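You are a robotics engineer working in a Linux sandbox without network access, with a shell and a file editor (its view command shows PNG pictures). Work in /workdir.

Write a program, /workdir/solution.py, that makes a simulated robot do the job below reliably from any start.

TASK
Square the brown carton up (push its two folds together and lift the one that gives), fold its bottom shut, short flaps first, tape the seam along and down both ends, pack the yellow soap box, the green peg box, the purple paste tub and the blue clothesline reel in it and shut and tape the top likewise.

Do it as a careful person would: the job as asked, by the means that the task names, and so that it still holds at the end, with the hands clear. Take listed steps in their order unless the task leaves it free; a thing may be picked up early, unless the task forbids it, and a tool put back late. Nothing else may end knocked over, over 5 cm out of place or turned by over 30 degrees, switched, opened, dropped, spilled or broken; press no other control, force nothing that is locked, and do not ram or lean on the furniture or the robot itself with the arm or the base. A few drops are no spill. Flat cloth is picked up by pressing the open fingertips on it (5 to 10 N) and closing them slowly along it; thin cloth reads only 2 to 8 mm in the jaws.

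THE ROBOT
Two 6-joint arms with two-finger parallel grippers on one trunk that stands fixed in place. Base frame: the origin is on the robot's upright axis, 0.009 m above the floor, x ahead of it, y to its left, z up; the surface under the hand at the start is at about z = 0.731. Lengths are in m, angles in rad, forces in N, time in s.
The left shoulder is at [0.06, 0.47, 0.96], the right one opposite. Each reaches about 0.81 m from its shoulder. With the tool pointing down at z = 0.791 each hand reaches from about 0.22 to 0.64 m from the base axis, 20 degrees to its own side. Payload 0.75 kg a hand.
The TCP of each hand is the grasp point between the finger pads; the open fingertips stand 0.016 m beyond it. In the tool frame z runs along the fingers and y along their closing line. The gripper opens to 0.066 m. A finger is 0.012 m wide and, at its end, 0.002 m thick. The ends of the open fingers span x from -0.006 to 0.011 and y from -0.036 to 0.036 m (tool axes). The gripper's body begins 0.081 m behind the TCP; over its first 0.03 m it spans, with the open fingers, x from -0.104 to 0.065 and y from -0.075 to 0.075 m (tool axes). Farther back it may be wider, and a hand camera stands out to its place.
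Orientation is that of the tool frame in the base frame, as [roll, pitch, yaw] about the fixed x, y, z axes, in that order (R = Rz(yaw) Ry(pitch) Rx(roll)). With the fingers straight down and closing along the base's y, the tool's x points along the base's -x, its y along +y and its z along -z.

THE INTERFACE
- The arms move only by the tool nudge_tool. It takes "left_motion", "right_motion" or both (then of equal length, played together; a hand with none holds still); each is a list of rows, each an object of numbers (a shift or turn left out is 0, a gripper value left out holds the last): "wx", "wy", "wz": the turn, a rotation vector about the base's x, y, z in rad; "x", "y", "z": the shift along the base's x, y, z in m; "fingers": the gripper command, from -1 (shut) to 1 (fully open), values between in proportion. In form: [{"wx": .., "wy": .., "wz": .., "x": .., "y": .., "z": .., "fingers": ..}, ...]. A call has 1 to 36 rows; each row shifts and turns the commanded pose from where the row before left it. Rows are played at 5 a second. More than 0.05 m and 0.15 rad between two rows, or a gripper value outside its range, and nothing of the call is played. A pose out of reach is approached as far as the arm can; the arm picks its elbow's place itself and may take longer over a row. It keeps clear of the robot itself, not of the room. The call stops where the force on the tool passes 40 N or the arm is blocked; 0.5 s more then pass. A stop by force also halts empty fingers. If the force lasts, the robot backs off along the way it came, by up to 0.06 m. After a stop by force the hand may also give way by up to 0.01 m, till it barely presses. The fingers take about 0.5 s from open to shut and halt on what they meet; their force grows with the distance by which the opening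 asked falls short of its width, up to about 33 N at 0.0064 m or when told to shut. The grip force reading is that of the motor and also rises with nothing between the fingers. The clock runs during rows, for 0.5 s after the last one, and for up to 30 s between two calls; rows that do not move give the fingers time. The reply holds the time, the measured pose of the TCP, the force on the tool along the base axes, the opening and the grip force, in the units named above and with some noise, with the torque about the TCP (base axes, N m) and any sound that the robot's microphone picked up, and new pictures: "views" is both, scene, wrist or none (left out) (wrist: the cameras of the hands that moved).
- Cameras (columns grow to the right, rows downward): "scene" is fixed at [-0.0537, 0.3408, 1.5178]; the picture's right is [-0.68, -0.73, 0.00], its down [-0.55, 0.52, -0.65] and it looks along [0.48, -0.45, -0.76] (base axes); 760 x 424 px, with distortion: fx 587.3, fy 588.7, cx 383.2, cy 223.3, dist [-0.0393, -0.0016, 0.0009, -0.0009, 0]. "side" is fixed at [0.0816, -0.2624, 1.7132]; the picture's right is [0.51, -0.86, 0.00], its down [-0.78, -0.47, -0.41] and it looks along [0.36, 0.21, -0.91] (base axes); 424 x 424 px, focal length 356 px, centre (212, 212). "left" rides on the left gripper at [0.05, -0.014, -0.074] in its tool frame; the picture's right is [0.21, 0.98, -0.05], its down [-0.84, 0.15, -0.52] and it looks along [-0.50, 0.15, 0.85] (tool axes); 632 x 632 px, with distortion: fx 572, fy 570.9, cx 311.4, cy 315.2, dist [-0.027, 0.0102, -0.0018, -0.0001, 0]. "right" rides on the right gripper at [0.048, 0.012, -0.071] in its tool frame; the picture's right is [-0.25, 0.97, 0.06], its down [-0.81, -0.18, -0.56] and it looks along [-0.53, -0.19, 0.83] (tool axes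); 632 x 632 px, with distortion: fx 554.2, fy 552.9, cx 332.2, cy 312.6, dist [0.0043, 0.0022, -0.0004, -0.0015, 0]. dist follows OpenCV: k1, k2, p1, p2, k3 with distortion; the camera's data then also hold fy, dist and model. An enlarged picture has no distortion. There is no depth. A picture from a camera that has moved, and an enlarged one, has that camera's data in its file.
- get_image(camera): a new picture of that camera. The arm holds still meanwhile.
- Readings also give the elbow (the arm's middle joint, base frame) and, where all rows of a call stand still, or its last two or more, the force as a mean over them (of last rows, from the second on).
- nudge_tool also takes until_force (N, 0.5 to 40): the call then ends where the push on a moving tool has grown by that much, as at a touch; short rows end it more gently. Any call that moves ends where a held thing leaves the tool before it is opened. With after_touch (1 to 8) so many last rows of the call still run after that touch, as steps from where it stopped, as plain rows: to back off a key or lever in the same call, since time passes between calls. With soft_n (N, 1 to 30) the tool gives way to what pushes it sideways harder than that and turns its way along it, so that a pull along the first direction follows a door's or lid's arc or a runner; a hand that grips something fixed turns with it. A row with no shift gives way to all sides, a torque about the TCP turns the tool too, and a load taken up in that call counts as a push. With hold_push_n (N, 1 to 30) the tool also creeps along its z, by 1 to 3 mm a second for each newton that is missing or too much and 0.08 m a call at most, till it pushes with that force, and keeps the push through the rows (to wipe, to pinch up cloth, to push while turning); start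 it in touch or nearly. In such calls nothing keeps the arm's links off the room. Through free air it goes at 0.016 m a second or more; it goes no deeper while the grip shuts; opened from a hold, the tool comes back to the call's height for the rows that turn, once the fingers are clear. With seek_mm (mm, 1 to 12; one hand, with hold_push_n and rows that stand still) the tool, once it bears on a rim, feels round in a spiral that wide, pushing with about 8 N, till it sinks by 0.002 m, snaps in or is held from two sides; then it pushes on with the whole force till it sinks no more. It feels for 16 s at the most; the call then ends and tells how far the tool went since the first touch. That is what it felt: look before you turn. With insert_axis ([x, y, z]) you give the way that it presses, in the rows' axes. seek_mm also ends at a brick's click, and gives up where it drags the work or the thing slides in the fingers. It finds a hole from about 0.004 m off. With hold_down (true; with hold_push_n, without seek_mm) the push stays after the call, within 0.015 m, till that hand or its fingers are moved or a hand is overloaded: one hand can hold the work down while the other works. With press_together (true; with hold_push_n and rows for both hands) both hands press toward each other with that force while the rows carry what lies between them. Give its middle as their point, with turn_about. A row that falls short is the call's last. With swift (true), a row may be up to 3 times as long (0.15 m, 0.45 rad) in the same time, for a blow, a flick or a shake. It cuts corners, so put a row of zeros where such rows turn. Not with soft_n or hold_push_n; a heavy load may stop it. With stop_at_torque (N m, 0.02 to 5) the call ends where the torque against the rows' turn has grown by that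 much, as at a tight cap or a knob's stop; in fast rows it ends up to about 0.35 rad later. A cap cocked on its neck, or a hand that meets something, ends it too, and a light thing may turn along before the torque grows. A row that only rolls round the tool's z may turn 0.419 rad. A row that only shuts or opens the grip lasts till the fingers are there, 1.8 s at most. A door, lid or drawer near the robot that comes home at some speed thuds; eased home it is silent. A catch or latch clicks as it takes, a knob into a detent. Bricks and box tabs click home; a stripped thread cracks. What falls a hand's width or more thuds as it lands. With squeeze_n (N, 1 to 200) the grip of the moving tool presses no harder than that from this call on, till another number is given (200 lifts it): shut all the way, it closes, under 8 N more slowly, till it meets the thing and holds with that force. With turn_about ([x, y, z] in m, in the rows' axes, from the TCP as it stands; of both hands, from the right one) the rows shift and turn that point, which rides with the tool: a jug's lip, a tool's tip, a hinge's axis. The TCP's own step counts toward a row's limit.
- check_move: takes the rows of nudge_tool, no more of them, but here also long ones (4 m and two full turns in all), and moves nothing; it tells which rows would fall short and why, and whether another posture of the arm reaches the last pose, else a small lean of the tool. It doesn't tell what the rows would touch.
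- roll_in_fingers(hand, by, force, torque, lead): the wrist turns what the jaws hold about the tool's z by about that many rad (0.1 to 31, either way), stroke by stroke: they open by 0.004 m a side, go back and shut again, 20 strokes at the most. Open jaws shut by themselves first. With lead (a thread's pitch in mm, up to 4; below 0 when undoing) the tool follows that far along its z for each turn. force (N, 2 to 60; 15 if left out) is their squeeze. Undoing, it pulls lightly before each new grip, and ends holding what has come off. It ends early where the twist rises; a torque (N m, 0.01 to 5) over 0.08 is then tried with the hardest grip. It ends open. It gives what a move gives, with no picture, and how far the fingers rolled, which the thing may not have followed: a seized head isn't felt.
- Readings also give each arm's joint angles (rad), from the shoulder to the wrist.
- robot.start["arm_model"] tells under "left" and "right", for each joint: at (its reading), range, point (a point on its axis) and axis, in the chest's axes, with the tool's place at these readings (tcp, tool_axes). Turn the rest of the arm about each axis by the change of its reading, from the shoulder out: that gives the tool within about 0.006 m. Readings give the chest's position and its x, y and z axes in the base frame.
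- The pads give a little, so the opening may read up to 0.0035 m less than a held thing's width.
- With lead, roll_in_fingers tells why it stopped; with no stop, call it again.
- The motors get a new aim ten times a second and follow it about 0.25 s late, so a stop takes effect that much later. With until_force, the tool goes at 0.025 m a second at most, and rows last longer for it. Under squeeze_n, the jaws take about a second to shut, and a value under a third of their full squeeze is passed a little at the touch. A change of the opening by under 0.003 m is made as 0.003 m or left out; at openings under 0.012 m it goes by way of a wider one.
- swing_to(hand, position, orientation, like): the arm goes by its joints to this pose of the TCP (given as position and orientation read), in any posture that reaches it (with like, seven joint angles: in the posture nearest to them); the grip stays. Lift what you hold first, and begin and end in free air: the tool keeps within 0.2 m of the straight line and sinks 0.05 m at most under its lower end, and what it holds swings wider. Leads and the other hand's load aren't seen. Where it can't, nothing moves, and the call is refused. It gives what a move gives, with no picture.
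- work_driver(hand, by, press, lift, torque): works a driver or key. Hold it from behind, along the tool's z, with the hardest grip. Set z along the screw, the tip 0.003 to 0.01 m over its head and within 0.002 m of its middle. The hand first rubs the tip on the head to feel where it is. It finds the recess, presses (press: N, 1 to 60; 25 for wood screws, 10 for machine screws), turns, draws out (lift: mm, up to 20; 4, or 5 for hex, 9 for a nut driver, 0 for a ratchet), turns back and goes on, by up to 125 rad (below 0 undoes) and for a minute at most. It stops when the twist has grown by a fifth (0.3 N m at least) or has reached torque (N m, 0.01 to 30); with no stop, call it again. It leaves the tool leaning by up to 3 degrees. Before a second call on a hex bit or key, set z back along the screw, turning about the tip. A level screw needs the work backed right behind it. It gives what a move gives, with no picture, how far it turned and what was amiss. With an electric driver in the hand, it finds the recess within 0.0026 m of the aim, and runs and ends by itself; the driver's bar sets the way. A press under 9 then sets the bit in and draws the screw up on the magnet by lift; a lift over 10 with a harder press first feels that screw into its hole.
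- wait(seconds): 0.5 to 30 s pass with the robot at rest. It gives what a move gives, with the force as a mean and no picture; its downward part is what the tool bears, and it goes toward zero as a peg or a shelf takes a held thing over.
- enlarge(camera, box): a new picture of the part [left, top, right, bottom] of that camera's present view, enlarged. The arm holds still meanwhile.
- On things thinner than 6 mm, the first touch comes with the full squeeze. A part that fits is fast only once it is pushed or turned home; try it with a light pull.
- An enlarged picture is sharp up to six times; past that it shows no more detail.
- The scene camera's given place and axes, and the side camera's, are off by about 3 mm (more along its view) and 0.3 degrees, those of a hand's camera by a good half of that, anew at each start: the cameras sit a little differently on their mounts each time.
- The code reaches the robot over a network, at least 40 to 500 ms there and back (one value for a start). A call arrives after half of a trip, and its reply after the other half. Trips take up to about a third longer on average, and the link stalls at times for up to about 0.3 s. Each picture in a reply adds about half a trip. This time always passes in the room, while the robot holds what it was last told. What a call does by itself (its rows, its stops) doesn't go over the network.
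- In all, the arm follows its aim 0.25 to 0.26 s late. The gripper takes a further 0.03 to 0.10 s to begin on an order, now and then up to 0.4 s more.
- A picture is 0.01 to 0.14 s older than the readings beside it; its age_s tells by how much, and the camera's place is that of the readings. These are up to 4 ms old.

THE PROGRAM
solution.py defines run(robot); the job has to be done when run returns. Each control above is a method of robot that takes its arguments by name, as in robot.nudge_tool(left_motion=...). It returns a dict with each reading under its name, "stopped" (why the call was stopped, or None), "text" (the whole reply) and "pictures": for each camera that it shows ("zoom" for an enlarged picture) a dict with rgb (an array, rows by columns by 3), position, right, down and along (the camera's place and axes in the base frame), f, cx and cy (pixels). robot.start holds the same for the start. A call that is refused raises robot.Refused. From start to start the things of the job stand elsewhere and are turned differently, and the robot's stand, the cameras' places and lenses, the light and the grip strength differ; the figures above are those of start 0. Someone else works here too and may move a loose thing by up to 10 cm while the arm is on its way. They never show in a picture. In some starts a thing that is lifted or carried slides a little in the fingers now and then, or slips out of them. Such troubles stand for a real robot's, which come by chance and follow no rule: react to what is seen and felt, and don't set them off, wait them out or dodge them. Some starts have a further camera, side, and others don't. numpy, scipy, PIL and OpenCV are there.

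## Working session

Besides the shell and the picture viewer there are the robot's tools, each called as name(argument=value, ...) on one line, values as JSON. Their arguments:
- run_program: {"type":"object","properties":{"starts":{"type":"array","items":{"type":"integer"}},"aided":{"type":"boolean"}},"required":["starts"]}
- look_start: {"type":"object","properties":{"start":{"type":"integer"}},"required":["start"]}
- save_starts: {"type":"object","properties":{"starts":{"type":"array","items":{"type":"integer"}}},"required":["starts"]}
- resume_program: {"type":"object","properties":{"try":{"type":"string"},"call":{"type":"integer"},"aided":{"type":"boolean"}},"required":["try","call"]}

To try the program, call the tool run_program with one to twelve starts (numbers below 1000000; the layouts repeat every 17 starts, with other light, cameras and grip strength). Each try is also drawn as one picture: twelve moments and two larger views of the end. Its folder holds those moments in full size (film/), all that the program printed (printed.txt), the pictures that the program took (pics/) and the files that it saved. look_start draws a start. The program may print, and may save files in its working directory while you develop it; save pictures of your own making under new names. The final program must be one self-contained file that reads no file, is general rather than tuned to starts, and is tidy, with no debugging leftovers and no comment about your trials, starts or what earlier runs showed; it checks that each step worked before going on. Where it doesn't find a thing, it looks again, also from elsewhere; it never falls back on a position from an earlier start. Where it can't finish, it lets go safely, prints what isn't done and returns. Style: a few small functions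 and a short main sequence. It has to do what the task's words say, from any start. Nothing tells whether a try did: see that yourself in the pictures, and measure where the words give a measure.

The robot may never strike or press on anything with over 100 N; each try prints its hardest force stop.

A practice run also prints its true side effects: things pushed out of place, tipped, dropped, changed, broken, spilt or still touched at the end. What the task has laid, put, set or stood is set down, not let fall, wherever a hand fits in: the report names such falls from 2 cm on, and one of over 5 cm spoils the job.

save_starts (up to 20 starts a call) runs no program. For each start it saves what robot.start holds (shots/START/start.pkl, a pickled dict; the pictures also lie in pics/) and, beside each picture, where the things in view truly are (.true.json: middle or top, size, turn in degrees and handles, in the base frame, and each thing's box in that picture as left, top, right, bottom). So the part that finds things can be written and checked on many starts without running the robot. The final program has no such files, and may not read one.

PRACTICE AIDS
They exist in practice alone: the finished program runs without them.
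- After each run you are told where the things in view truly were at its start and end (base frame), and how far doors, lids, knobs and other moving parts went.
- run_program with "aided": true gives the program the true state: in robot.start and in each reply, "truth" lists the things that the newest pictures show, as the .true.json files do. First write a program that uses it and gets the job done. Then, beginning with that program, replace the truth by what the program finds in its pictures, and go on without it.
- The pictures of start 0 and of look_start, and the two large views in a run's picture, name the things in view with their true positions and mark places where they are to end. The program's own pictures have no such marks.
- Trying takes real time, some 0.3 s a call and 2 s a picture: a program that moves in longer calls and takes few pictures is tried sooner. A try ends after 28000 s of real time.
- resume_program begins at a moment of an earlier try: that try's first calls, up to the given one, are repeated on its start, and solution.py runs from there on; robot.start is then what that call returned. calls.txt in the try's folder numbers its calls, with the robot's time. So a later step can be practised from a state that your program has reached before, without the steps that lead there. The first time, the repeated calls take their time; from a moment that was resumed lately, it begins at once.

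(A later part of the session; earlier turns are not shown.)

resume_program(try="031_start5", call=51, aided=true)

```text
start 5: the program crashed; ended at 228 s after 37 calls; force stops 0; side effects: parcel left bottom is still touched; picture: runs/042_start5/film.png
truly, at the start (base frame, m): brown carton middle [0.429, -0.085, 0.744], turned -92.0 degrees; yellow soap box middle [0.455, 0.213, 0.772], turned 85.0 degrees; brown carton inside top [0.385, -0.084, 0.831], turned -92.0 degrees; green peg box middle [0.558, 0.206, 0.774], turned -37.0 degrees; purple paste tub middle [0.629, 0.265, 0.774], turned 51.0 degrees; blue clothesline reel middle [0.656, 0.163, 0.774], turned 21.0 degrees; goods board middle [0.553, 0.207, 0.749], turned -85.0 degrees; brown carton left bottom flap middle [0.341, -0.047, 0.751], turned to 0.0 degrees (shut 90.0, open 0.0); brown carton front bottom flap middle [0.336, -0.082, 0.744], turned to 0.0 degrees (shut 90.0, open 0.0); brown carton back bottom flap middle [0.329, -0.252, 0.754], turned to 0.0 degrees (shut 90.0, open 0.0); brown carton left wall middle [0.431, -0.05, 0.751], turned to 2.0 degrees (shut 90.0, open 0.0); brown carton right bottom flap middle [0.332, -0.287, 0.747], turned to -0.0 degrees (shut 90.0, open 0.0); brown carton back wall middle [0.423, -0.255, 0.754], turned to 178.0 degrees (shut 90.0, open 0.0); brown carton left top flap middle [0.52, -0.054, 0.751], turned to 0.0 degrees (shut 90.0, open 0.0); brown carton front top flap middle [0.523, -0.089, 0.744], turned to 0.0 degrees (shut 90.0, open 0.0); brown carton back top flap middle [0.517, -0.259, 0.754], turned to 0.0 degrees (shut 90.0, open 0.0)
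truly, at the end (base frame, m): brown carton middle [0.242, -0.007, 0.879], turned -90.0 degrees; yellow soap box middle [0.457, 0.211, 0.772], turned 86.0 degrees; brown carton inside top [0.329, -0.008, 0.923], turned -90.0 degrees; green peg box middle [0.561, 0.205, 0.774], turned -36.0 degrees; purple paste tub middle [0.631, 0.266, 0.774], turned 52.0 degrees; blue clothesline reel middle [0.659, 0.163, 0.774], turned 22.0 degrees; brown carton left bottom flap middle [0.336, 0.127, 0.954], turned to -48.4 degrees (shut 90.0, open 0.0); brown carton right bottom flap middle [0.325, -0.148, 0.969], turned to 0.4 degrees (shut 90.0, open 0.0); brown carton right wall middle [0.326, -0.149, 0.879], turned to 76.9 degrees (shut 90.0, open 0.0); brown carton back bottom flap middle [0.412, -0.046, 0.973], turned to -0.4 degrees (shut 90.0, open 0.0); brown carton back wall middle [0.411, -0.047, 0.879], turned to 103.1 degrees (shut 90.0, open 0.0); brown carton left wall middle [0.328, 0.095, 0.879], turned to 76.9 degrees (shut 90.0, open 0.0); brown carton right top flap middle [0.325, -0.149, 0.789], turned to -0.4 degrees (shut 90.0, open 0.0); brown carton front bottom flap middle [0.243, -0.007, 0.973], turned to 1.3 degrees (shut 90.0, open 0.0); brown carton back top flap middle [0.409, -0.046, 0.785], turned to 3.1 degrees (shut 90.0, open 0.0); brown carton left top flap middle [0.329, 0.096, 0.789], turned to -1.0 degrees (shut 90.0, open 0.0)
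truly, parts that move: brown carton left bottom flap turns from 90 (shut) to 0 (open) degrees: 0 at the start, -50.4 to 48.3 on the way, -48.4 at the end; brown carton front bottom flap turns from 90 (shut) to 0 (open) degrees: 0 at the start, -1.5 to 1.4 on the way, 1.3 at the end; brown carton back bottom flap turns from 90 (shut) to 0 (open) degrees: 0 at the start, -2.7 to 3.2 on the way, -0.4 at the end; brown carton left wall turns from 90 (shut) to 0 (open) degrees: 2 at the start, 2 to 90.5 on the way, 76.9 at the end; brown carton right bottom flap turns from 90 (shut) to 0 (open) degrees: -0 at the start, -8.7 to 37.2 on the way, 0.4 at the end; brown carton back wall turns from 90 (shut) to 0 (open) degrees: 178 at the start, 89.5 to 178 on the way, 103.1 at the end; brown carton left top flap turns from 90 (shut) to 0 (open) degrees: 0 at the start, -3.9 to 0.1 on the way, -1 at the end; brown carton front top flap turns from 90 (shut) to 0 (open) degrees: 0 at the start, -7 to 0.8 on the way, 0.4 at the end
7 -0.01] B: f0 b3 l-0 r0 T: b0 l-0 r-0 | l[158 389 142] F[ 3 -3  0] r[ 87   5 110] F[ 9 -1  1]
   61 leg a 90.4 [ 0.389 -0.151  0.88 ] x [ 0.01 -0.01 -1.  ] y [-0.49  0.87 -0.01] B: f0 b3 l-0 r0 T: b0 l-0 r-0 | l[158 388 142] F[ 2 -3  0] r[ 87   6 110] F[11 -1  2]
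   64 down a 90.3 [ 0.391 -0.148  0.881] x [-0.   -0.01 -1.  ] y [-0.49  0.87 -0.01] | l[155 386 141] F[ 3 -4  2] r[ 91   6 110] F[-10  -2   2]
   67 free a 89.9 [ 0.391 -0.149  0.879] x [ 0.  0. -1.] y [-0.5   0.87  0.  ] | l[158 386 143] F[ 2 -3  1] r[ 98   6 149] F[ 8 -0  2]
   74 40 a 89.4 [ 0.392 -0.151  0.879] x [-0. -0. -1.] y [-0.5   0.87 -0.  ] B: f0 b1 l35 r31 T: f0 l-0 r0 | l[ -1  66 125] F[-1 11  2] r[  1 -63 119] F[ 7 -6  3]
   76 70 a 86.3 [ 0.363 -0.068  0.897] x [ 0.06 -0.17 -0.98] y [-0.38  0.91 -0.18] B: f-1 b1 l45 r2 T: f-5 b6 r0 | l[-23 -19  79] F[-3 -7 14] r[  -3 -104   66] F[6 2 2]
   78 90 a 87.6 [ 0.365 -0.076  0.891] x [ 0.03 -0.11 -0.99] y [-0.33  0.94 -0.11] B: f1 b1 l48 r35 T: f-6 b9 r0 | l[-19 -23  99] F[-3 -9 24] r[  5 -86  40] F[3 0 8]
   80 wedge a 86.2 [ 0.369 -0.075  0.89 ] x [ 0.03 -0.1  -0.99] y [-0.36  0.93 -0.11] B: f-1 b-0 l48 r37 T: f-7 b9 r0 | l[-23 -22 100] F[-3 -7 26] r[  6 -87  38] F[-4 -6  3]
   82 left off a 84.2 [ 0.345 -0.034  0.88 ] x [ 0.   -0.01 -1.  ] y [-0.31  0.95 -0.01] B: f-2 b-0 l24 r15 T: f0 b1 r0 | l[-21   9  97] F[ 1 -7  7] r[  17 -122   46] F[-1 -1  3]
   86 pinch a 76.9 [ 0.334 -0.025  0.879] x [-0.  0. -1.] y [0.02 1.   0.  ] B: f1 b-0 l-45 r0 T: b5 l-1 r-0 | l[ 67 109 127] F[-0  3  6] r[  67 -116   48] F[ 0 -1  2]
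   88 12 a 76.9 [ 0.327 -0.027  0.879] x [ 0. -0. -1.] y [ 0.01  1.   -0.  ] B: f1 b-0 l-48 r0 T: b3 l-1 r-0 | l[ 63 110 121] F[ 5 -1  2] r[  74 -115   48] F[-0  0  1]
DRY left [-0.64  0.17  2.22 -2.31  0.81  2.81]
[[-0.7   0.16  2.26 -2.45  0.8   3.12]]
Traceback (most recent call last):
  File "solution.py", line 29, in run
    for a in (12,24,36): m.move(dict(left=[E(a)]),.04); m.box(tag=a)
                         ~~~~~~^^^^^^^^^^^^^^^^^^^^^^^
  File "/workdir/dev/dbg.py", line 104, in move
    try: return Motion.move(s,strokes,*a,**k)
                ~~~~~~~~~~~^^^^^^^^^^^^^^^^^^
  File "/workdir/dev/core.py", line 278, in move
    raise Failed('a pose is out of reach')
core.Failed: a pose is out of reach
```

```bash
cd /workdir && ls && wc -l dev/*.py solution.py
```

```text
dev
pics
runs
shots
solution.py
start0
   45 dev/calan.py
   23 dev/calfit.py
  348 dev/core.py
  107 dev/dbg.py
   37 dev/dry.py
  145 dev/lib.py
   11 dev/mont.py
   23 dev/sagfit.py
   36 solution.py
  775 total
```

```bash
cd /workdir && cat dev/core.py
```

```text
import itertools

import cv2
import numpy as np
from scipy import ndimage, optimize
from scipy.spatial.transform import Rotation

# ---------------------------------------------------------------- geometry

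X, Y, Z = np.eye(3)
HANDS = ('left', 'right')


class Failed(Exception):
    """A step could not be done or did not work."""


def vec(*values):
    return np.array(values, float)


def unit(v):
    return np.asarray(v, float) / np.linalg.norm(v, axis=-1, keepdims=True)


def rot(axis, degrees):
    return Rotation.from_rotvec(unit(axis) * np.radians(degrees)).as_matrix()


def rotvec(R):
    return Rotation.from_matrix(R).as_rotvec()


def pose(p=(0, 0, 0), R=np.eye(3)):
    """4 x 4 transforms from positions and rotations."""
    T = np.zeros(np.broadcast_shapes(np.shape(p)[:-1], np.shape(R)[:-2]) + (4, 4))
    T[..., :3, :3], T[..., :3, 3], T[..., 3, 3] = R, p, 1
    return T


def place(T, points):
    return np.asarray(points, float) @ T[:3, :3].T + T[:3, 3]


def aim(azimuth, down, roll=0):
    """Tool axes with the fingers toward `azimuth` and `down` degrees below level; at roll 0 its x is underneath."""
    return rot(Z, azimuth) @ rot(Y, 90 + down) @ rot(Z, roll)


def tip_at(p, R):
    """The tool pose that has the fingertips at p."""
    return pose(np.asarray(p, float) - .016 * R[:, 2], R)


def blend(A, B, s):
    """Poses at the fractions s of the straight way from A to B."""
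    s = np.asarray(s, float)[:, None]
    turn = Rotation.from_rotvec(s * rotvec(B[:3, :3] @ A[:3, :3].T)).as_matrix()
    return pose(A[:3, 3] + s * (B[:3, 3] - A[:3, 3]), turn @ A[:3, :3])


def block(T, low, high):
    """An obstacle: the box between two corners, given in the frame T."""
    return T @ pose((vec(*low) + high) / 2), (vec(*high) - low) / 2


def block_distance(points, blocks):
    """Signed distance from each point to the nearest block."""
    best = np.full(points.shape[:-1], 1.)
    for T, half in blocks:
        d = np.abs((points - T[:3, 3]) @ T[:3, :3]) - half
        best = np.minimum(best, np.linalg.norm(np.maximum(d, 0), axis=-1) + np.minimum(d.max(-1), 0))
    return best


# ---------------------------------------------------------------- arms

UPPER, FORE, HAND, CRANK = .3058, .3, .1998, .1966
LIMITS = np.array([[-3., -1.78, .12, -3., -1.79, -3.], [3., 1.19, 3.05, 3., 2.15, 3.]])
FRICTION = vec(.005, .0085, .0085, .0016, .0025, .004)
SOFTNESS = vec(.0125, .006, .006, .0125, .0125, .035)
PALM = np.array([[x, y, -.098, .021] for x in (-.012, .012) for y in (-.056, -.02, .02, .056)]
                + [[x, y, -.09, .012] for x in (-.018, .018) for y in (-.068, .068)]
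                + [[-.092, 0, -.112, .033], [-.05, 0, -.125, .025], [0, 0, -.135, .038], [0, 0, -.17, .036]])
FINGER = np.array([[0, .002, .011, .005], [0, .005, -.002, .009], [0, .007, -.02, .014],
                   [-.015, .009, -.043, .016], [.015, .009, -.043, .016], [0, .008, -.068, .02]])


def turn_about(axis, angles):
    return Rotation.from_rotvec(np.reshape(angles, (-1, 1)) * axis).as_matrix().reshape(np.shape(angles) + (3, 3))


class Arm:
    """Kinematics, droop and outline of one arm, and where it was last sent."""

    def __init__(self, name):
        self.name = name
        self.side = 1 if name == 'left' else -1
        self.shoulder = vec(.06, .47 * self.side, .96)
        self.signs = vec(-self.side, 1, 1, -self.side, 1, -self.side)
        self.q = self.sent = None
        self.offset, self.lead = np.zeros(6), np.zeros(6)
        self.opening, self.push, self.push_at = .066, np.zeros(3), .016 * Z
        self.load, self.mass, self.mass_at = np.zeros((0, 4)), 0., np.zeros(3)

    def links(self, q):
        """Tool pose, elbow and wrist at the joint angles q."""
        base = turn_about(Z, q[..., 0])
        elbow = self.shoulder + UPPER * (base @ turn_about(Y, q[..., 1] + CRANK))[..., 2]
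        fore = base @ turn_about(Y, q[..., 1] + q[..., 2])
        wrist = elbow + FORE * fore[..., 2]
        R = fore @ turn_about(Z, q[..., 3]) @ turn_about(Y, q[..., 4]) @ turn_about(Z, q[..., 5])
        return pose(wrist + HAND * R[..., 2], R), elbow, wrist

    def tool(self, q=None):
        return self.links(self.q if q is None else q)[0]

    def postures(self, T):
        """Both wrist postures for each tool pose; NaN where it is out of reach."""
        d = T[..., :3, 3] - HAND * T[..., :3, 2] - self.shoulder
        r = np.linalg.norm(d, axis=-1)
        near = np.clip(r, .1, UPPER + FORE - .004)
        waist, slope = np.arctan2(d[..., 1], d[..., 0]), np.arccos(d[..., 2] / r)
        upper = slope - np.arccos((UPPER ** 2 + near ** 2 - FORE ** 2) / (2 * UPPER * near)) - CRANK
        fore = slope + np.arccos((FORE ** 2 + near ** 2 - UPPER ** 2) / (2 * FORE * near))
        M = np.swapaxes(turn_about(Z, waist) @ turn_about(Y, fore), -1, -2) @ T[..., :3, :3]
        bend = np.where(r == near, np.arccos(np.clip(M[..., 2, 2], -1, 1)), np.nan)
        return np.stack([np.stack([waist, upper, fore - upper, np.arctan2(s * M[..., 1, 2], s * M[..., 0, 2]), s * bend,
                                   np.arctan2(s * M[..., 2, 1], -s * M[..., 2, 0])], -1) for s in (1, -1)], -2)

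    def trace(self, poses, q):
        """The joint path that follows the poses without a jump from q on, or None."""
        options = self.postures(poses)
        if np.isnan(options).any():
            return None
        path = []
        for pair in options:
            steps = (pair - q + np.pi) % (2 * np.pi) - np.pi
            q = q + steps[np.argmin(np.abs(steps).sum(1))]
            path.append(q)
        path = np.array(path)
        return path if (path > LIMITS[0]).all() and (path < LIMITS[1]).all() else None

    def droop(self, q):
        """How far the soft joints yield to the weight of the arm and its load, and to its push."""
        T, elbow, wrist = self.links(q + 1e-5 * np.eye(7, 6))
        own = .027 * elbow[:, 2] + .033 * wrist[:, 2] + .007 * T[:, 2, 2]
        work = 9.81 * self.mass * T[:, 2] @ np.r_[self.mass_at, 1] + T[:, :3] @ np.r_[self.push_at, 1] @ self.push
        return ((own[6] - own[:6]) + SOFTNESS * (work[6] - work[:6])) / 1e-5

    def balls(self, q, opening=None):
        """Centres and radii of balls that cover the fingers, the hand, its load and the arm."""
        half = (self.opening if opening is None else opening) / 2
        fingers = [(FINGER + [0, half, 0, 0]) * [1, s, 1, 1] for s in (1, -1)]
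        local = np.vstack(fingers + [PALM, [[.052, -.013 * self.side, -.078, .016]], self.load])
        T, elbow, wrist = self.links(np.atleast_2d(q))
        centres = np.einsum('nij,kj->nki', T[:, :3, :3], local[:, :3]) + T[:, None, :3, 3]
        s = np.linspace(0, 1, 7)[:, None]
        limbs = [wrist[:, None] * (1 - s) + elbow[:, None] * s, elbow[:, None] * (1 - s[1:4]) + self.shoulder * s[1:4]]
        return np.concatenate([centres] + limbs, 1), np.r_[local[:, 3], np.full(10, .04)]


def gap(balls, blocks, other=None):
    """Least clearance, at each point of a path, from the blocks and from the other arm's balls."""
    centres, radii = balls
    least = (block_distance(centres, blocks) - radii).min(1)
    if other is not None:
        apart = np.linalg.norm(centres[:, :, None] - other[0][:, None], axis=-1) - radii[:, None] - other[1]
        least = np.minimum(least, apart.min((1, 2)) - .01)
    return least


def fine(strokes):
    """Cuts the hands' equally long lists of poses into short steps; also gives the indices of the corners."""
    out = {hand: [poses[0][None]] for hand, poses in strokes.items()}
    corners = [0]
    for i in range(1, len(next(iter(strokes.values())))):
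        size = max(max(np.linalg.norm(s[i][:3, 3] - s[i - 1][:3, 3]) / .012,
                       np.linalg.norm(rotvec(s[i][:3, :3] @ s[i - 1][:3, :3].T)) / .06) for s in strokes.values())
        n = int(size) + 1
        for hand, s in strokes.items():
            out[hand].append(blend(s[i - 1], s[i], np.arange(1, n + 1) / n))
        corners.append(corners[-1] + n)
    return {hand: np.concatenate(parts) for hand, parts in out.items()}, corners


class Motion:
    """Plans and plays the motions of both arms."""

    def __init__(self, robot):
        self.robot = robot
        self.reply = robot.start
        self.arms = {hand: Arm(hand) for hand in HANDS}
        self.random = np.random.default_rng(0)
        for hand in HANDS:
            self.resync(hand)

    def call(self, name, **arguments):
        reply = getattr(self.robot, name)(**arguments)
        if 'left_position' in reply:
            self.reply = reply
        return reply

    def reading(self, hand):
        return pose(self.reply[hand + '_position'], Rotation.from_euler('xyz', self.reply[hand + '_orientation']).as_matrix())

    def joints(self, hand):
        """The true joint angles: the readings corrected by the motors' offsets."""
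        arm = self.arms[hand]
        return np.delete(self.reply[hand + '_joint angles'], 2) * arm.signs + arm.offset

    def measured(self, hand):
        return self.arms[hand].tool(self.joints(hand))

    def force(self, hand):
        return vec(*self.reply[hand + '_ft_force'])

    def width(self, hand):
        return self.reply[hand + '_grip_width']

    def tool(self, hand):
        return self.arms[hand].tool()

    def other(self, hand):
        arm = self.arms[HANDS[hand == 'left']]
        return arm.balls(arm.q)

    def resync(self, hand):
        """After a stop the arm's command is where it was measured."""
        arm = self.arms[hand]
        arm.q, arm.sent, arm.lead, arm.push = self.joints(hand), self.reading(hand), np.zeros(6), np.zeros(3)

    def play(self, paths, corners=None, speed=.2, grip=None, push=None, **options):
        """Plays equally long joint paths, leading them by the joints' droop and friction. False if it was stopped."""
        cost = 1e-6
        for hand, path in paths.items():
            T = self.arms[hand].tool(path)
            turn = np.linalg.norm(rotvec(T[1:, :3, :3] @ np.swapaxes(T[:-1, :3, :3], 1, 2)), axis=1)
            shift = np.linalg.norm(np.diff(T[:, :3, 3], axis=0), axis=1)
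            cost = np.maximum(cost, np.max([shift / min(speed / 5, .034), turn / min(speed * 1.2, .1),
                                            np.abs(np.diff(path, axis=0)).max(1) / .12], 0))
        pushes = {hand: (self.arms[hand].push, (push or {}).get(hand, self.arms[hand].push)) for hand in paths}
        cost = np.maximum(cost, max(np.linalg.norm(b - a) for a, b in pushes.values()) / 2.5 / len(cost))
        clock = np.r_[0, np.cumsum(cost)]
        marks = clock[[0, -1] if corners is None else corners]
        ticks = np.concatenate([np.linspace(a, b, int(b - a) + 2)[1:] for a, b in zip(marks, marks[1:])])
        for part in np.array_split(ticks, (len(ticks) + 35) // 36):
            rows = {hand + '_motion': [] for hand in paths}
            for (hand, path), tick in itertools.product(paths.items(), part):
                self.arms[hand].push = np.average(pushes[hand], 0, (clock[-1] - tick, tick))
                q = np.array([np.interp(tick, clock, joint) for joint in path.T])
                rows[hand + '_motion'].append(self.row(hand, q, (grip or {}).get(hand)))
            reply = self.call('nudge_tool', **rows, **options)
            if reply['stopped'] or 'out of reach' in reply['text']:
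                for hand in paths:
                    self.resync(hand)
                return False
        return True

    def row(self, hand, q, opening):
        """The row of nudge_tool that takes the arm on to q."""
        arm = self.arms[hand]
        arm.lead = np.clip(arm.lead + .7 * (q - arm.q), -FRICTION, FRICTION)
        T = arm.tool(q - arm.offset - arm.droop(q) + arm.lead)
        values = np.r_[T[:3, 3] - arm.sent[:3, 3], rotvec(T[:3, :3] @ arm.sent[:3, :3].T)]
        row = dict(zip(('x', 'y', 'z', 'wx', 'wy', 'wz'), map(float, values)))
        arm.q, arm.sent = q, T
        if opening is not None:
            arm.opening, row['fingers'] = opening, float(np.clip(opening / .033 - 1, -1, 1))
        return row

    def move(self, strokes, speed=.12, **options):
        """Straight moves through the given poses, both hands in step. False if it was stopped."""
        count = max(map(len, strokes.values()))
        poses, corners = fine({hand: [self.tool(hand), *s] + [s[-1]] * (count - len(s)) for hand, s in strokes.items()})
        paths = {hand: self.arms[hand].trace(poses[hand], self.arms[hand].q) for hand in poses}
        if any(path is None for path in paths.values()):
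            raise Failed('a pose is out of reach')
        return self.play(paths, corners, speed, **options)

    def press(self, push, **options):
        """Changes the forces with which the hands push where they stand."""
        return self.move({hand: [self.tool(hand)] for hand in push}, push=push, **options)

    def grip(self, openings, **options):
        rows = {hand + '_motion': [self.row(hand, self.arms[hand].q, w) for _ in range(3)] for hand, w in openings.items()}
        self.call('nudge_tool', **rows, **options)

    def choose(self, hand, candidates, blocks, opening=None, other=None, enough=.025):
        """Of (cost, stroke) pairs, the stroke that the arm follows best; gives its cost, poses and joint path."""
        arm, best = self.arms[hand], (np.inf, None, None)
        for cost, stroke in sorted(candidates, key=lambda c: c[0]):
            if cost >= best[0]:
                break
            poses = fine({hand: stroke})[0][hand]
            for q in arm.postures(poses[0]):
                path = arm.trace(poses, q)
                if path is None:
                    continue
                total = (cost + 20 * max(0, .15 - np.min([path - LIMITS[0], LIMITS[1] - path]))
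                         + 4 * max(0, np.abs(np.diff(path, axis=0)).max(initial=0) - .2) + .05 * np.abs(q - arm.q).max()
                         + 100 * max(0, np.linalg.norm(arm.links(path)[2] - arm.shoulder, axis=1).max() - .58))
                if total < best[0]:
                    total += 200 * max(0, enough - gap(arm.balls(path, opening), blocks, other).min())
                if total < best[0]:
                    best = total, stroke, path
        return best

    def route(self, hand, goal, blocks):
        """A joint path to the posture `goal` that keeps clear of the blocks and of the other arm."""
        arm, other = self.arms[hand], self.other(hand)
        ends = np.array([arm.q, goal])
        spare = gap(arm.balls(ends), blocks, other)

        def line(a, b):
            return np.linspace(a, b, int(np.max(np.abs(b - a) / vec(.03, .03, .04, .08, .08, .1))) + 2)

        def free(a, b):
            path = line(a, b)
            away = np.abs((path[:, None] - ends) * vec(1, 1, 1, .4, .4, .4)).max(2)
            needed = np.minimum(.03, (spare - .003 + .06 * away).min(1))
            return all((gap(arm.balls(path[k::4]), blocks, other) > needed[k::4]).all() for k in (0, 2, 1, 3) if k < len(path))

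        trees = [[(arm.q,)], [(goal,)]]
        chain = (arm.q, goal) if free(arm.q, goal) else None
        for attempt in range(1500):
            if chain:
                return np.concatenate([line(a, b) for a, b in zip(chain, chain[1:])])
            grown, far = trees[attempt % 2], trees[1 - attempt % 2]
            q = ends[0] + np.repeat(self.random.random(2), 3) * (ends[1] - ends[0]) - vec(0, .3, .1, 0, 0, 0)
            q = np.clip(q + self.random.normal(size=6) * vec(.2, .2, .2, .3, .4, .3) * min(2.5, .5 + attempt / 80), *LIMITS)
            branch = min(grown, key=lambda b: np.linalg.norm(b[-1] - q) + .3 * len(b))
            q = next((p for p in (q, (q + 2 * branch[-1]) / 3) if free(branch[-1], p)), None)
            if q is not None:
                grown.append(branch + (q,))
                twig = min(far, key=lambda b: np.linalg.norm(b[-1] - q))
                if free(q, twig[-1]):
                    chain = (grown[-1] + twig[::-1])[::-1 if attempt % 2 else 1]
        raise Failed(f'the {hand} arm finds no free way')

    def travel(self, hand, goal, blocks, speed=.2):
        """Takes the arm through free air to the posture `goal`."""
        for _ in range(3):
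            arrived = self.play({hand: self.route(hand, goal, blocks)}, speed=speed)
            if arrived and np.abs(self.joints(hand) - goal).max() < .8:
                return
            self.arms[hand].q = self.joints(hand)
        raise Failed(f'the {hand} arm does not get to its place')
```

```bash
cd /workdir && cat dev/dbg.py && cat solution.py && cat dev/d
```

```text
import pickle, os, json, time
from core import *
np.set_printoptions(precision=4,suppress=True,linewidth=220)
from lib import proj, rays, onz, imsave, load
class Dev(Motion):
    """Motion with logging, truth and resume state"""
    def __init__(s,robot,state=None):
        s.dry=type(robot).__name__=='Fake'; s.n=0; s.T={}; s.mem={}; s.verbose=True
        Motion.__init__(s,robot)
        if state:
            import glob
            run,n=state; f=glob.glob(f'/workdir/runs/{run}*/st/{n}.pkl')[0]
            d=pickle.load(open(f,'rb')); s.n=d['n']; s.T=d['T']; s.mem=d['mem']
            for h in HANDS: s.arms[h].__dict__.update(d['arms'][h])
        else:
            for k in('scene','side'):
                c=robot.start['pictures'].get(k)
                if c: s.mem[k]={a:v for a,v in c.items() if a!='rgb'}; s.mem[k]['shape']=c['rgb'].shape[:2]
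        s.upd(robot.start)
    def upd(s,r):
        for t in r.get('truth') or []: s.T[t.get('name','carton leaflet')]=dict(t,n=s.n)
    def save(s):
        os.makedirs('st',exist_ok=True)
        pickle.dump(dict(n=s.n,T=s.T,mem=s.mem,arms={h:a.__dict__ for h,a in s.arms.items()},reply={k:v for k,v in s.reply.items() if k!='pictures'}),open(f'st/{s.n}.pkl','wb'))
    def call(s,name,**k):
        r=Motion.call(s,name,**k); s.n+=1; s.upd(r); s.save()
        known=('stops so far','t:','left_','right_','chest','left joints allow','right joints allow')
        ex=[l for l in r['text'].split('\n') if l and not l.startswith(known)] if name not in('get_image','enlarge') else []
        if ex or r.get('stopped'): print(f'   [{s.n}] TXT',r.get('stopped'),[e[:200] for e in ex])
        return r
    def show(s,tag='',hands=HANDS):
        for h in hands:
            M=s.measured(h); T=s.tool(h)
            print(f'[{s.n}] t={s.reply["t"]:.0f} {tag} {h[0]} p',M[:3,3].round(3),'e',np.round((M[:3,3]-T[:3,3])*1e3),'r',np.round(np.degrees(rotvec(M[:3,:3]@T[:3,:3].T)),1),'F',s.force(h),'w',s.width(h))
    def pic(s,cam): return s.call('get_image',camera=cam)['pictures'][cam]
    def zoomat(s,cam,p,w=220):
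        c=s.mem[cam]; H,W=c['shape']; h=w*H/W; u=proj(c,p)[0]; x=np.clip(u[0]-w/2,0,W-w); y=np.clip(u[1]-h/2,0,H-h)
        return s.call('enlarge',camera=cam,box=[int(v) for v in (x,y,x+w,y+h)])['pictures']['zoom']
    def carton(s,cam=None):
        if cam: s.pic(cam)
        o=[]
        for k,t in s.T.items():
            if t['n']!=s.n: continue
            if 'now' in t: o.append(f"{k[13:].replace(' flap','').replace(' bottom','B').replace(' top','T').replace(' wall','W')}={t['now']:.0f}")
            elif k in('brown carton',): o.append(f" c:{t.get('centre',t.get('top'))} y{t['yaw']} t{t.get('tilt')}")
        print('    ',s.n,' '.join(sorted(o)))
    def sync(s):
        for h,a in s.arms.items():
            T=a.tool(a.q-a.offset-a.droop(a.q))
            s.call('swing_to',hand=h,position=list(map(float,T[:3,3])),orientation=list(map(float,Rotation.from_matrix(T[:3,:3]).as_euler('xyz'))),like=list(map(float,np.insert(a.q*a.signs,2,0))))
            a.sent=T
    def room(s):
        """obstacles from truth"""
        zt=s.mem.setdefault('zt',s.T['brown carton']['foot_top_z'][0])
        B=[block(np.eye(4),(0,-1.2,zt-.2),(1.5,1.2,zt)),block(np.eye(4),(-.3,-.62,.5),(.178,.62,.835))]
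        for k in('yellow soap box','green peg box','purple paste tub','blue clothesline reel','goods board'):
            if k in s.T: t=s.T[k]; B.append((pose(t['centre'],rot(Z,t['yaw'])),vec(*t['size'])/2))
        if 'carton leaflet' not in s.T:
            c=s.T['brown carton']; s.T['carton leaflet']=dict(centre=vec(*c['centre'])+rot(Z,c['yaw']+90)@vec(.3,-.12,0),yaw=c['yaw'],size=[.42,.193,.265],n=-1)
        t=s.T['carton leaflet']; L=pose((*t['centre'][:2],zt),rot(Z,(t['yaw']+180)%180-90))
        B.append(block(L@pose((-t['size'][1]/2,0,0),rot(Y,np.degrees(np.arctan2(.14,.265)))),(0,-.21,0),(.02,.21,.3)))
        return B
    def goto(s,h,cands,extra=(),opening=None,enough=.0):
        """cands: pose | stroke | list of (cost,stroke)"""
        if isinstance(cands,np.ndarray): cands=[cands]
        if isinstance(cands[0],np.ndarray): cands=[(0,cands)]
        c,st,path=s.choose(h,cands,s.room(),opening,enough=enough)
        if path is None:
            for c,st in cands[:2]: print(s.arms[h].postures(np.array(st))[:,0].round(2))
            raise Failed('unreachable '+h)
        if s.dry: print('   goto',h,'cand',[i for i,x in enumerate(cands) if x[1] is st],'cost',round(c,2),path[0].round(2),path[-1].round(2))
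        if opening is not None and opening!=s.arms[h].opening: s.grip({h:opening})
        s.travel(h,path[0],s.room()+list(extra)); return st
    def offsets(s,left,right):
        for h,o in (('left',left),('right',right)): s.arms[h].offset=np.radians(o); s.arms[h].q=s.joints(h)
    def resync(s,h):
        Motion.resync(s,h)
        if s.n: s.save()
    def tips(s,C):
        I=np.linalg.inv(C); return ' '.join(f"{h[0]}{(place(I@s.measured(h),(0,0,.016))*1e3).round()} F{(I[:3,:3]@s.force(h)).round()}" for h in HANDS).replace('. ',' ').replace('.]',']')
    def box(s,cam='side',tag='',quiet=False):
        """true box frame (x to top flaps, y to left wall, z to back wall; origin centre), wall angle"""
        if cam: s.pic(cam)
        nm=max(t['n'] for k,t in s.T.items() if k.startswith('brown'))
        T={k[13:]:t for k,t in s.T.items() if k.startswith('brown') and t['n']==nm}
        a=next((180-T[k]['now'] if k[0]=='b' else T[k]['now'] for k in('back wall','left wall','right wall') if k in T),s.mem.get('a',90))
        d=.17*vec(0,-np.cos(np.radians(a)),np.sin(np.radians(a))); mid=dict(front=-d/2,back=d/2,left=.12*Y,right=-.12*Y); A=[];B=[]
        for w,c in mid.items():
            for e,sg in(('top',1),('bottom',-1)):
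                k=f'{w} {e} flap'
                if k in T: A.append(c+X*sg*(.0505 if w in('front','back') else .0465)); B.append(T[k]['pivot'])
        if '' in T: A.append(-d/2-.002*Z); B.append(T['']['centre'])
        A=np.array(A);B=np.array(B); R=Rotation.align_vectors(B-B.mean(0),A-A.mean(0))[0].as_matrix(); M=pose(B.mean(0)-R@A.mean(0),R)
        s.mem['a']=a; fl=lambda e:' '.join(f"{w[0]}{T[f'{w} {e} flap']['now']:.0f}" for w in mid if f'{w} {e} flap' in T)
        if not quiet: print('  ',s.n,tag,'a',round(a,1),M[:3,3].round(3),'x',R[:,0].round(2),'y',R[:,1].round(2),*([] if all(abs(t['now'])<2 for k,t in T.items() if 'flap' in k) else ['B:',fl('bottom'),'T:',fl('top')]),'|',s.tips(pose(M[:3,3],rot(Z,np.degrees(np.arctan2(-R[0,1],R[1,1]))))))
        return M,a
    def stand(s,tag='',cam='side',guess=None):
        """frame of standing box: origin on table, y along length (to the left), z up"""
        if s.dry:
            if guess is not None: s.guess=guess
            if hasattr(s,'guess'): return s.guess
        B,a=s.box(cam,tag); y=B[:3,1]*np.sign(B[1,1]); return pose((B[0,3],B[1,3],s.mem['C'][2,3]),rot(Z,np.degrees(np.arctan2(-y[0],y[1]))))
    def move(s,strokes,*a,**k):
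        try: return Motion.move(s,strokes,*a,**k)
        except Failed:
            for h,st in strokes.items(): print('DRY',h,s.arms[h].q.round(2)); print(s.arms[h].postures(np.array(st))[:,int(s.arms[h].q[4]<0)].round(2))
            raise
import sys; sys.path.insert(0,'/workdir/dev')
from dbg import *
def run(robot):
    m=Dev(robot,('031',51)); B,a=m.box(); zt=m.mem['C'][2,3]; I=np.interp
    G=pose((-.0505,0,.087))@pose((-.068,0,0),aim(25,0,-90))
    Bt=lambda yaw,th,up: pose((.40,-.157,zt+.1355+up),rot(Z,yaw)@rot(Y,th))
    m.move(dict(left=[pose((-.1,.15,.03))@m.tool('left')]))
    m.move(dict(right=[Bt(d,87,.022)@G for d in (10,20,30)]),.1); m.box(tag='air'); B2=Bt(30,86,.004); m.move(dict(right=[B2@G]),.05)
    for i in range(3):
        B,a=m.box(tag='leg'); B2=B2@pose((90.5-a)*.003*Y); m.move(dict(right=[B2@G]),.03)
    B2=pose(B2[:3,3]-.004*Z,Bt(30,90,0)[:3,:3]); m.move(dict(right=[B2@G]),.03); m.box(tag='down')
    m.grip(dict(right=.05)); m.move(dict(right=[pose(.045*Z)@B2@pose((-.1185,0,.087),rot(Y,-25)@aim(25,0,-90))]),.1); S=m.stand('free',guess=pose((.4,-.157,zt),rot(Z,30)))
    bx=[block(S,(-.09,-.125,0),(.09,.125,.275))]
    def F(h,a,off=.003):
        s=m.arms[h].side
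        if s<0: r=I(a,(0,70,90),(.066,.07,.075)); w=.066; R=rot(Y,I(a,(0,90),(0,-8)))@aim(90,I(a,(0,30,90),(28,50,90)),90)
        else: r=I(a,(0,40,70),(.064,.064,.048)); w=I(a,(40,45),(.05,0)); R=aim(-90,I(a,(0,30,90),(28,45,38)),I(a,(40,80),(-90,0)))
        p=vec(0,.12*s,.1835)+rot(X,s*a)@vec(0,s*off,r)
        return S@tip_at(p+R[:,1]*np.sign(R[:,1]@vec(0,-s,1))*w/2,R)
    W=S@tip_at((.006,0,.1875-.008),rot(Y,-8)@aim(90,90,90))
    for h in HANDS: m.goto(h,[F(h,0,.04)]+[F(h,a) for a in (0,30,60,90)],bx,.05 if h=='left' else .066)
    m.move({h:[F(h,0)] for h in HANDS},.05); m.move({h:[F(h,a) for a in (10,20,30,40)] for h in HANDS},.05); m.box(tag=40)
    m.move({h:[F(h,a) for a in (45,50,60,70)] for h in HANDS},.05,grip=dict(left=0)); m.box(tag=70)
    m.move({h:[F(h,a) for a in (80,93)] for h in HANDS},.05); m.box(tag=90)
    m.move(dict(right=[W]),.03); m.box(tag='wedge')
    m.move(dict(left=[pose(S[:3,:3]@vec(0,.07,.03))@F('left',90)])); S=m.stand('left off')
    def E(a,out=0): return S@pose((.085,0,.1875),rot(Y,-a))@tip_at((.002,.097+out,.062),aim(-90,10,0))
    m.move(dict(left=[E(0,.05)]),grip=dict(left=.04)); m.move(dict(left=[E(0)]),.06); m.grip(dict(left=0)); m.box(tag='pinch')
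    for a in (12,24,36): m.move(dict(left=[E(a)]),.04); m.box(tag=a)
    m.zoomat('scene',S[:3,3]+.2*Z,300)
    m.move(dict(right=[pose(.05*Z-.02*S[:3,0])@W,S@tip_at((-.04,0,.3),rot(Y,-30)@aim(90,90,90))]),.08); m.box(tag='right off')
    def L(a,off=.003): return S@tip_at(vec(-.085,.06,.1875)+rot(Y,a)@vec(-off,0,I(a,(50,90),(.065,.04))),aim(0,I(a,(0,90),(45,55)),0))
    m.goto('right',[L(0,.03),L(0),L(45),L(90)],bx,0)
    m.move(dict(right=[L(a) for a in (0,12,24,36)]),.05); m.box(tag='near 36')
    m.move(dict(right=[L(a) for a in (48,60,72,90)],left=[E(a) for a in (48,60,72)]),.05); m.box(tag='near 90')
    m.zoomat('scene',S[:3,3]+.2*Z,300)
#!/bin/bash
python3 /workdir/dev/dry.py "$@" 2>&1 | grep -i 'goto\|error\|fail\|nan\|solution.py\|^ *\[\|DRY' | cut -c1-200
```

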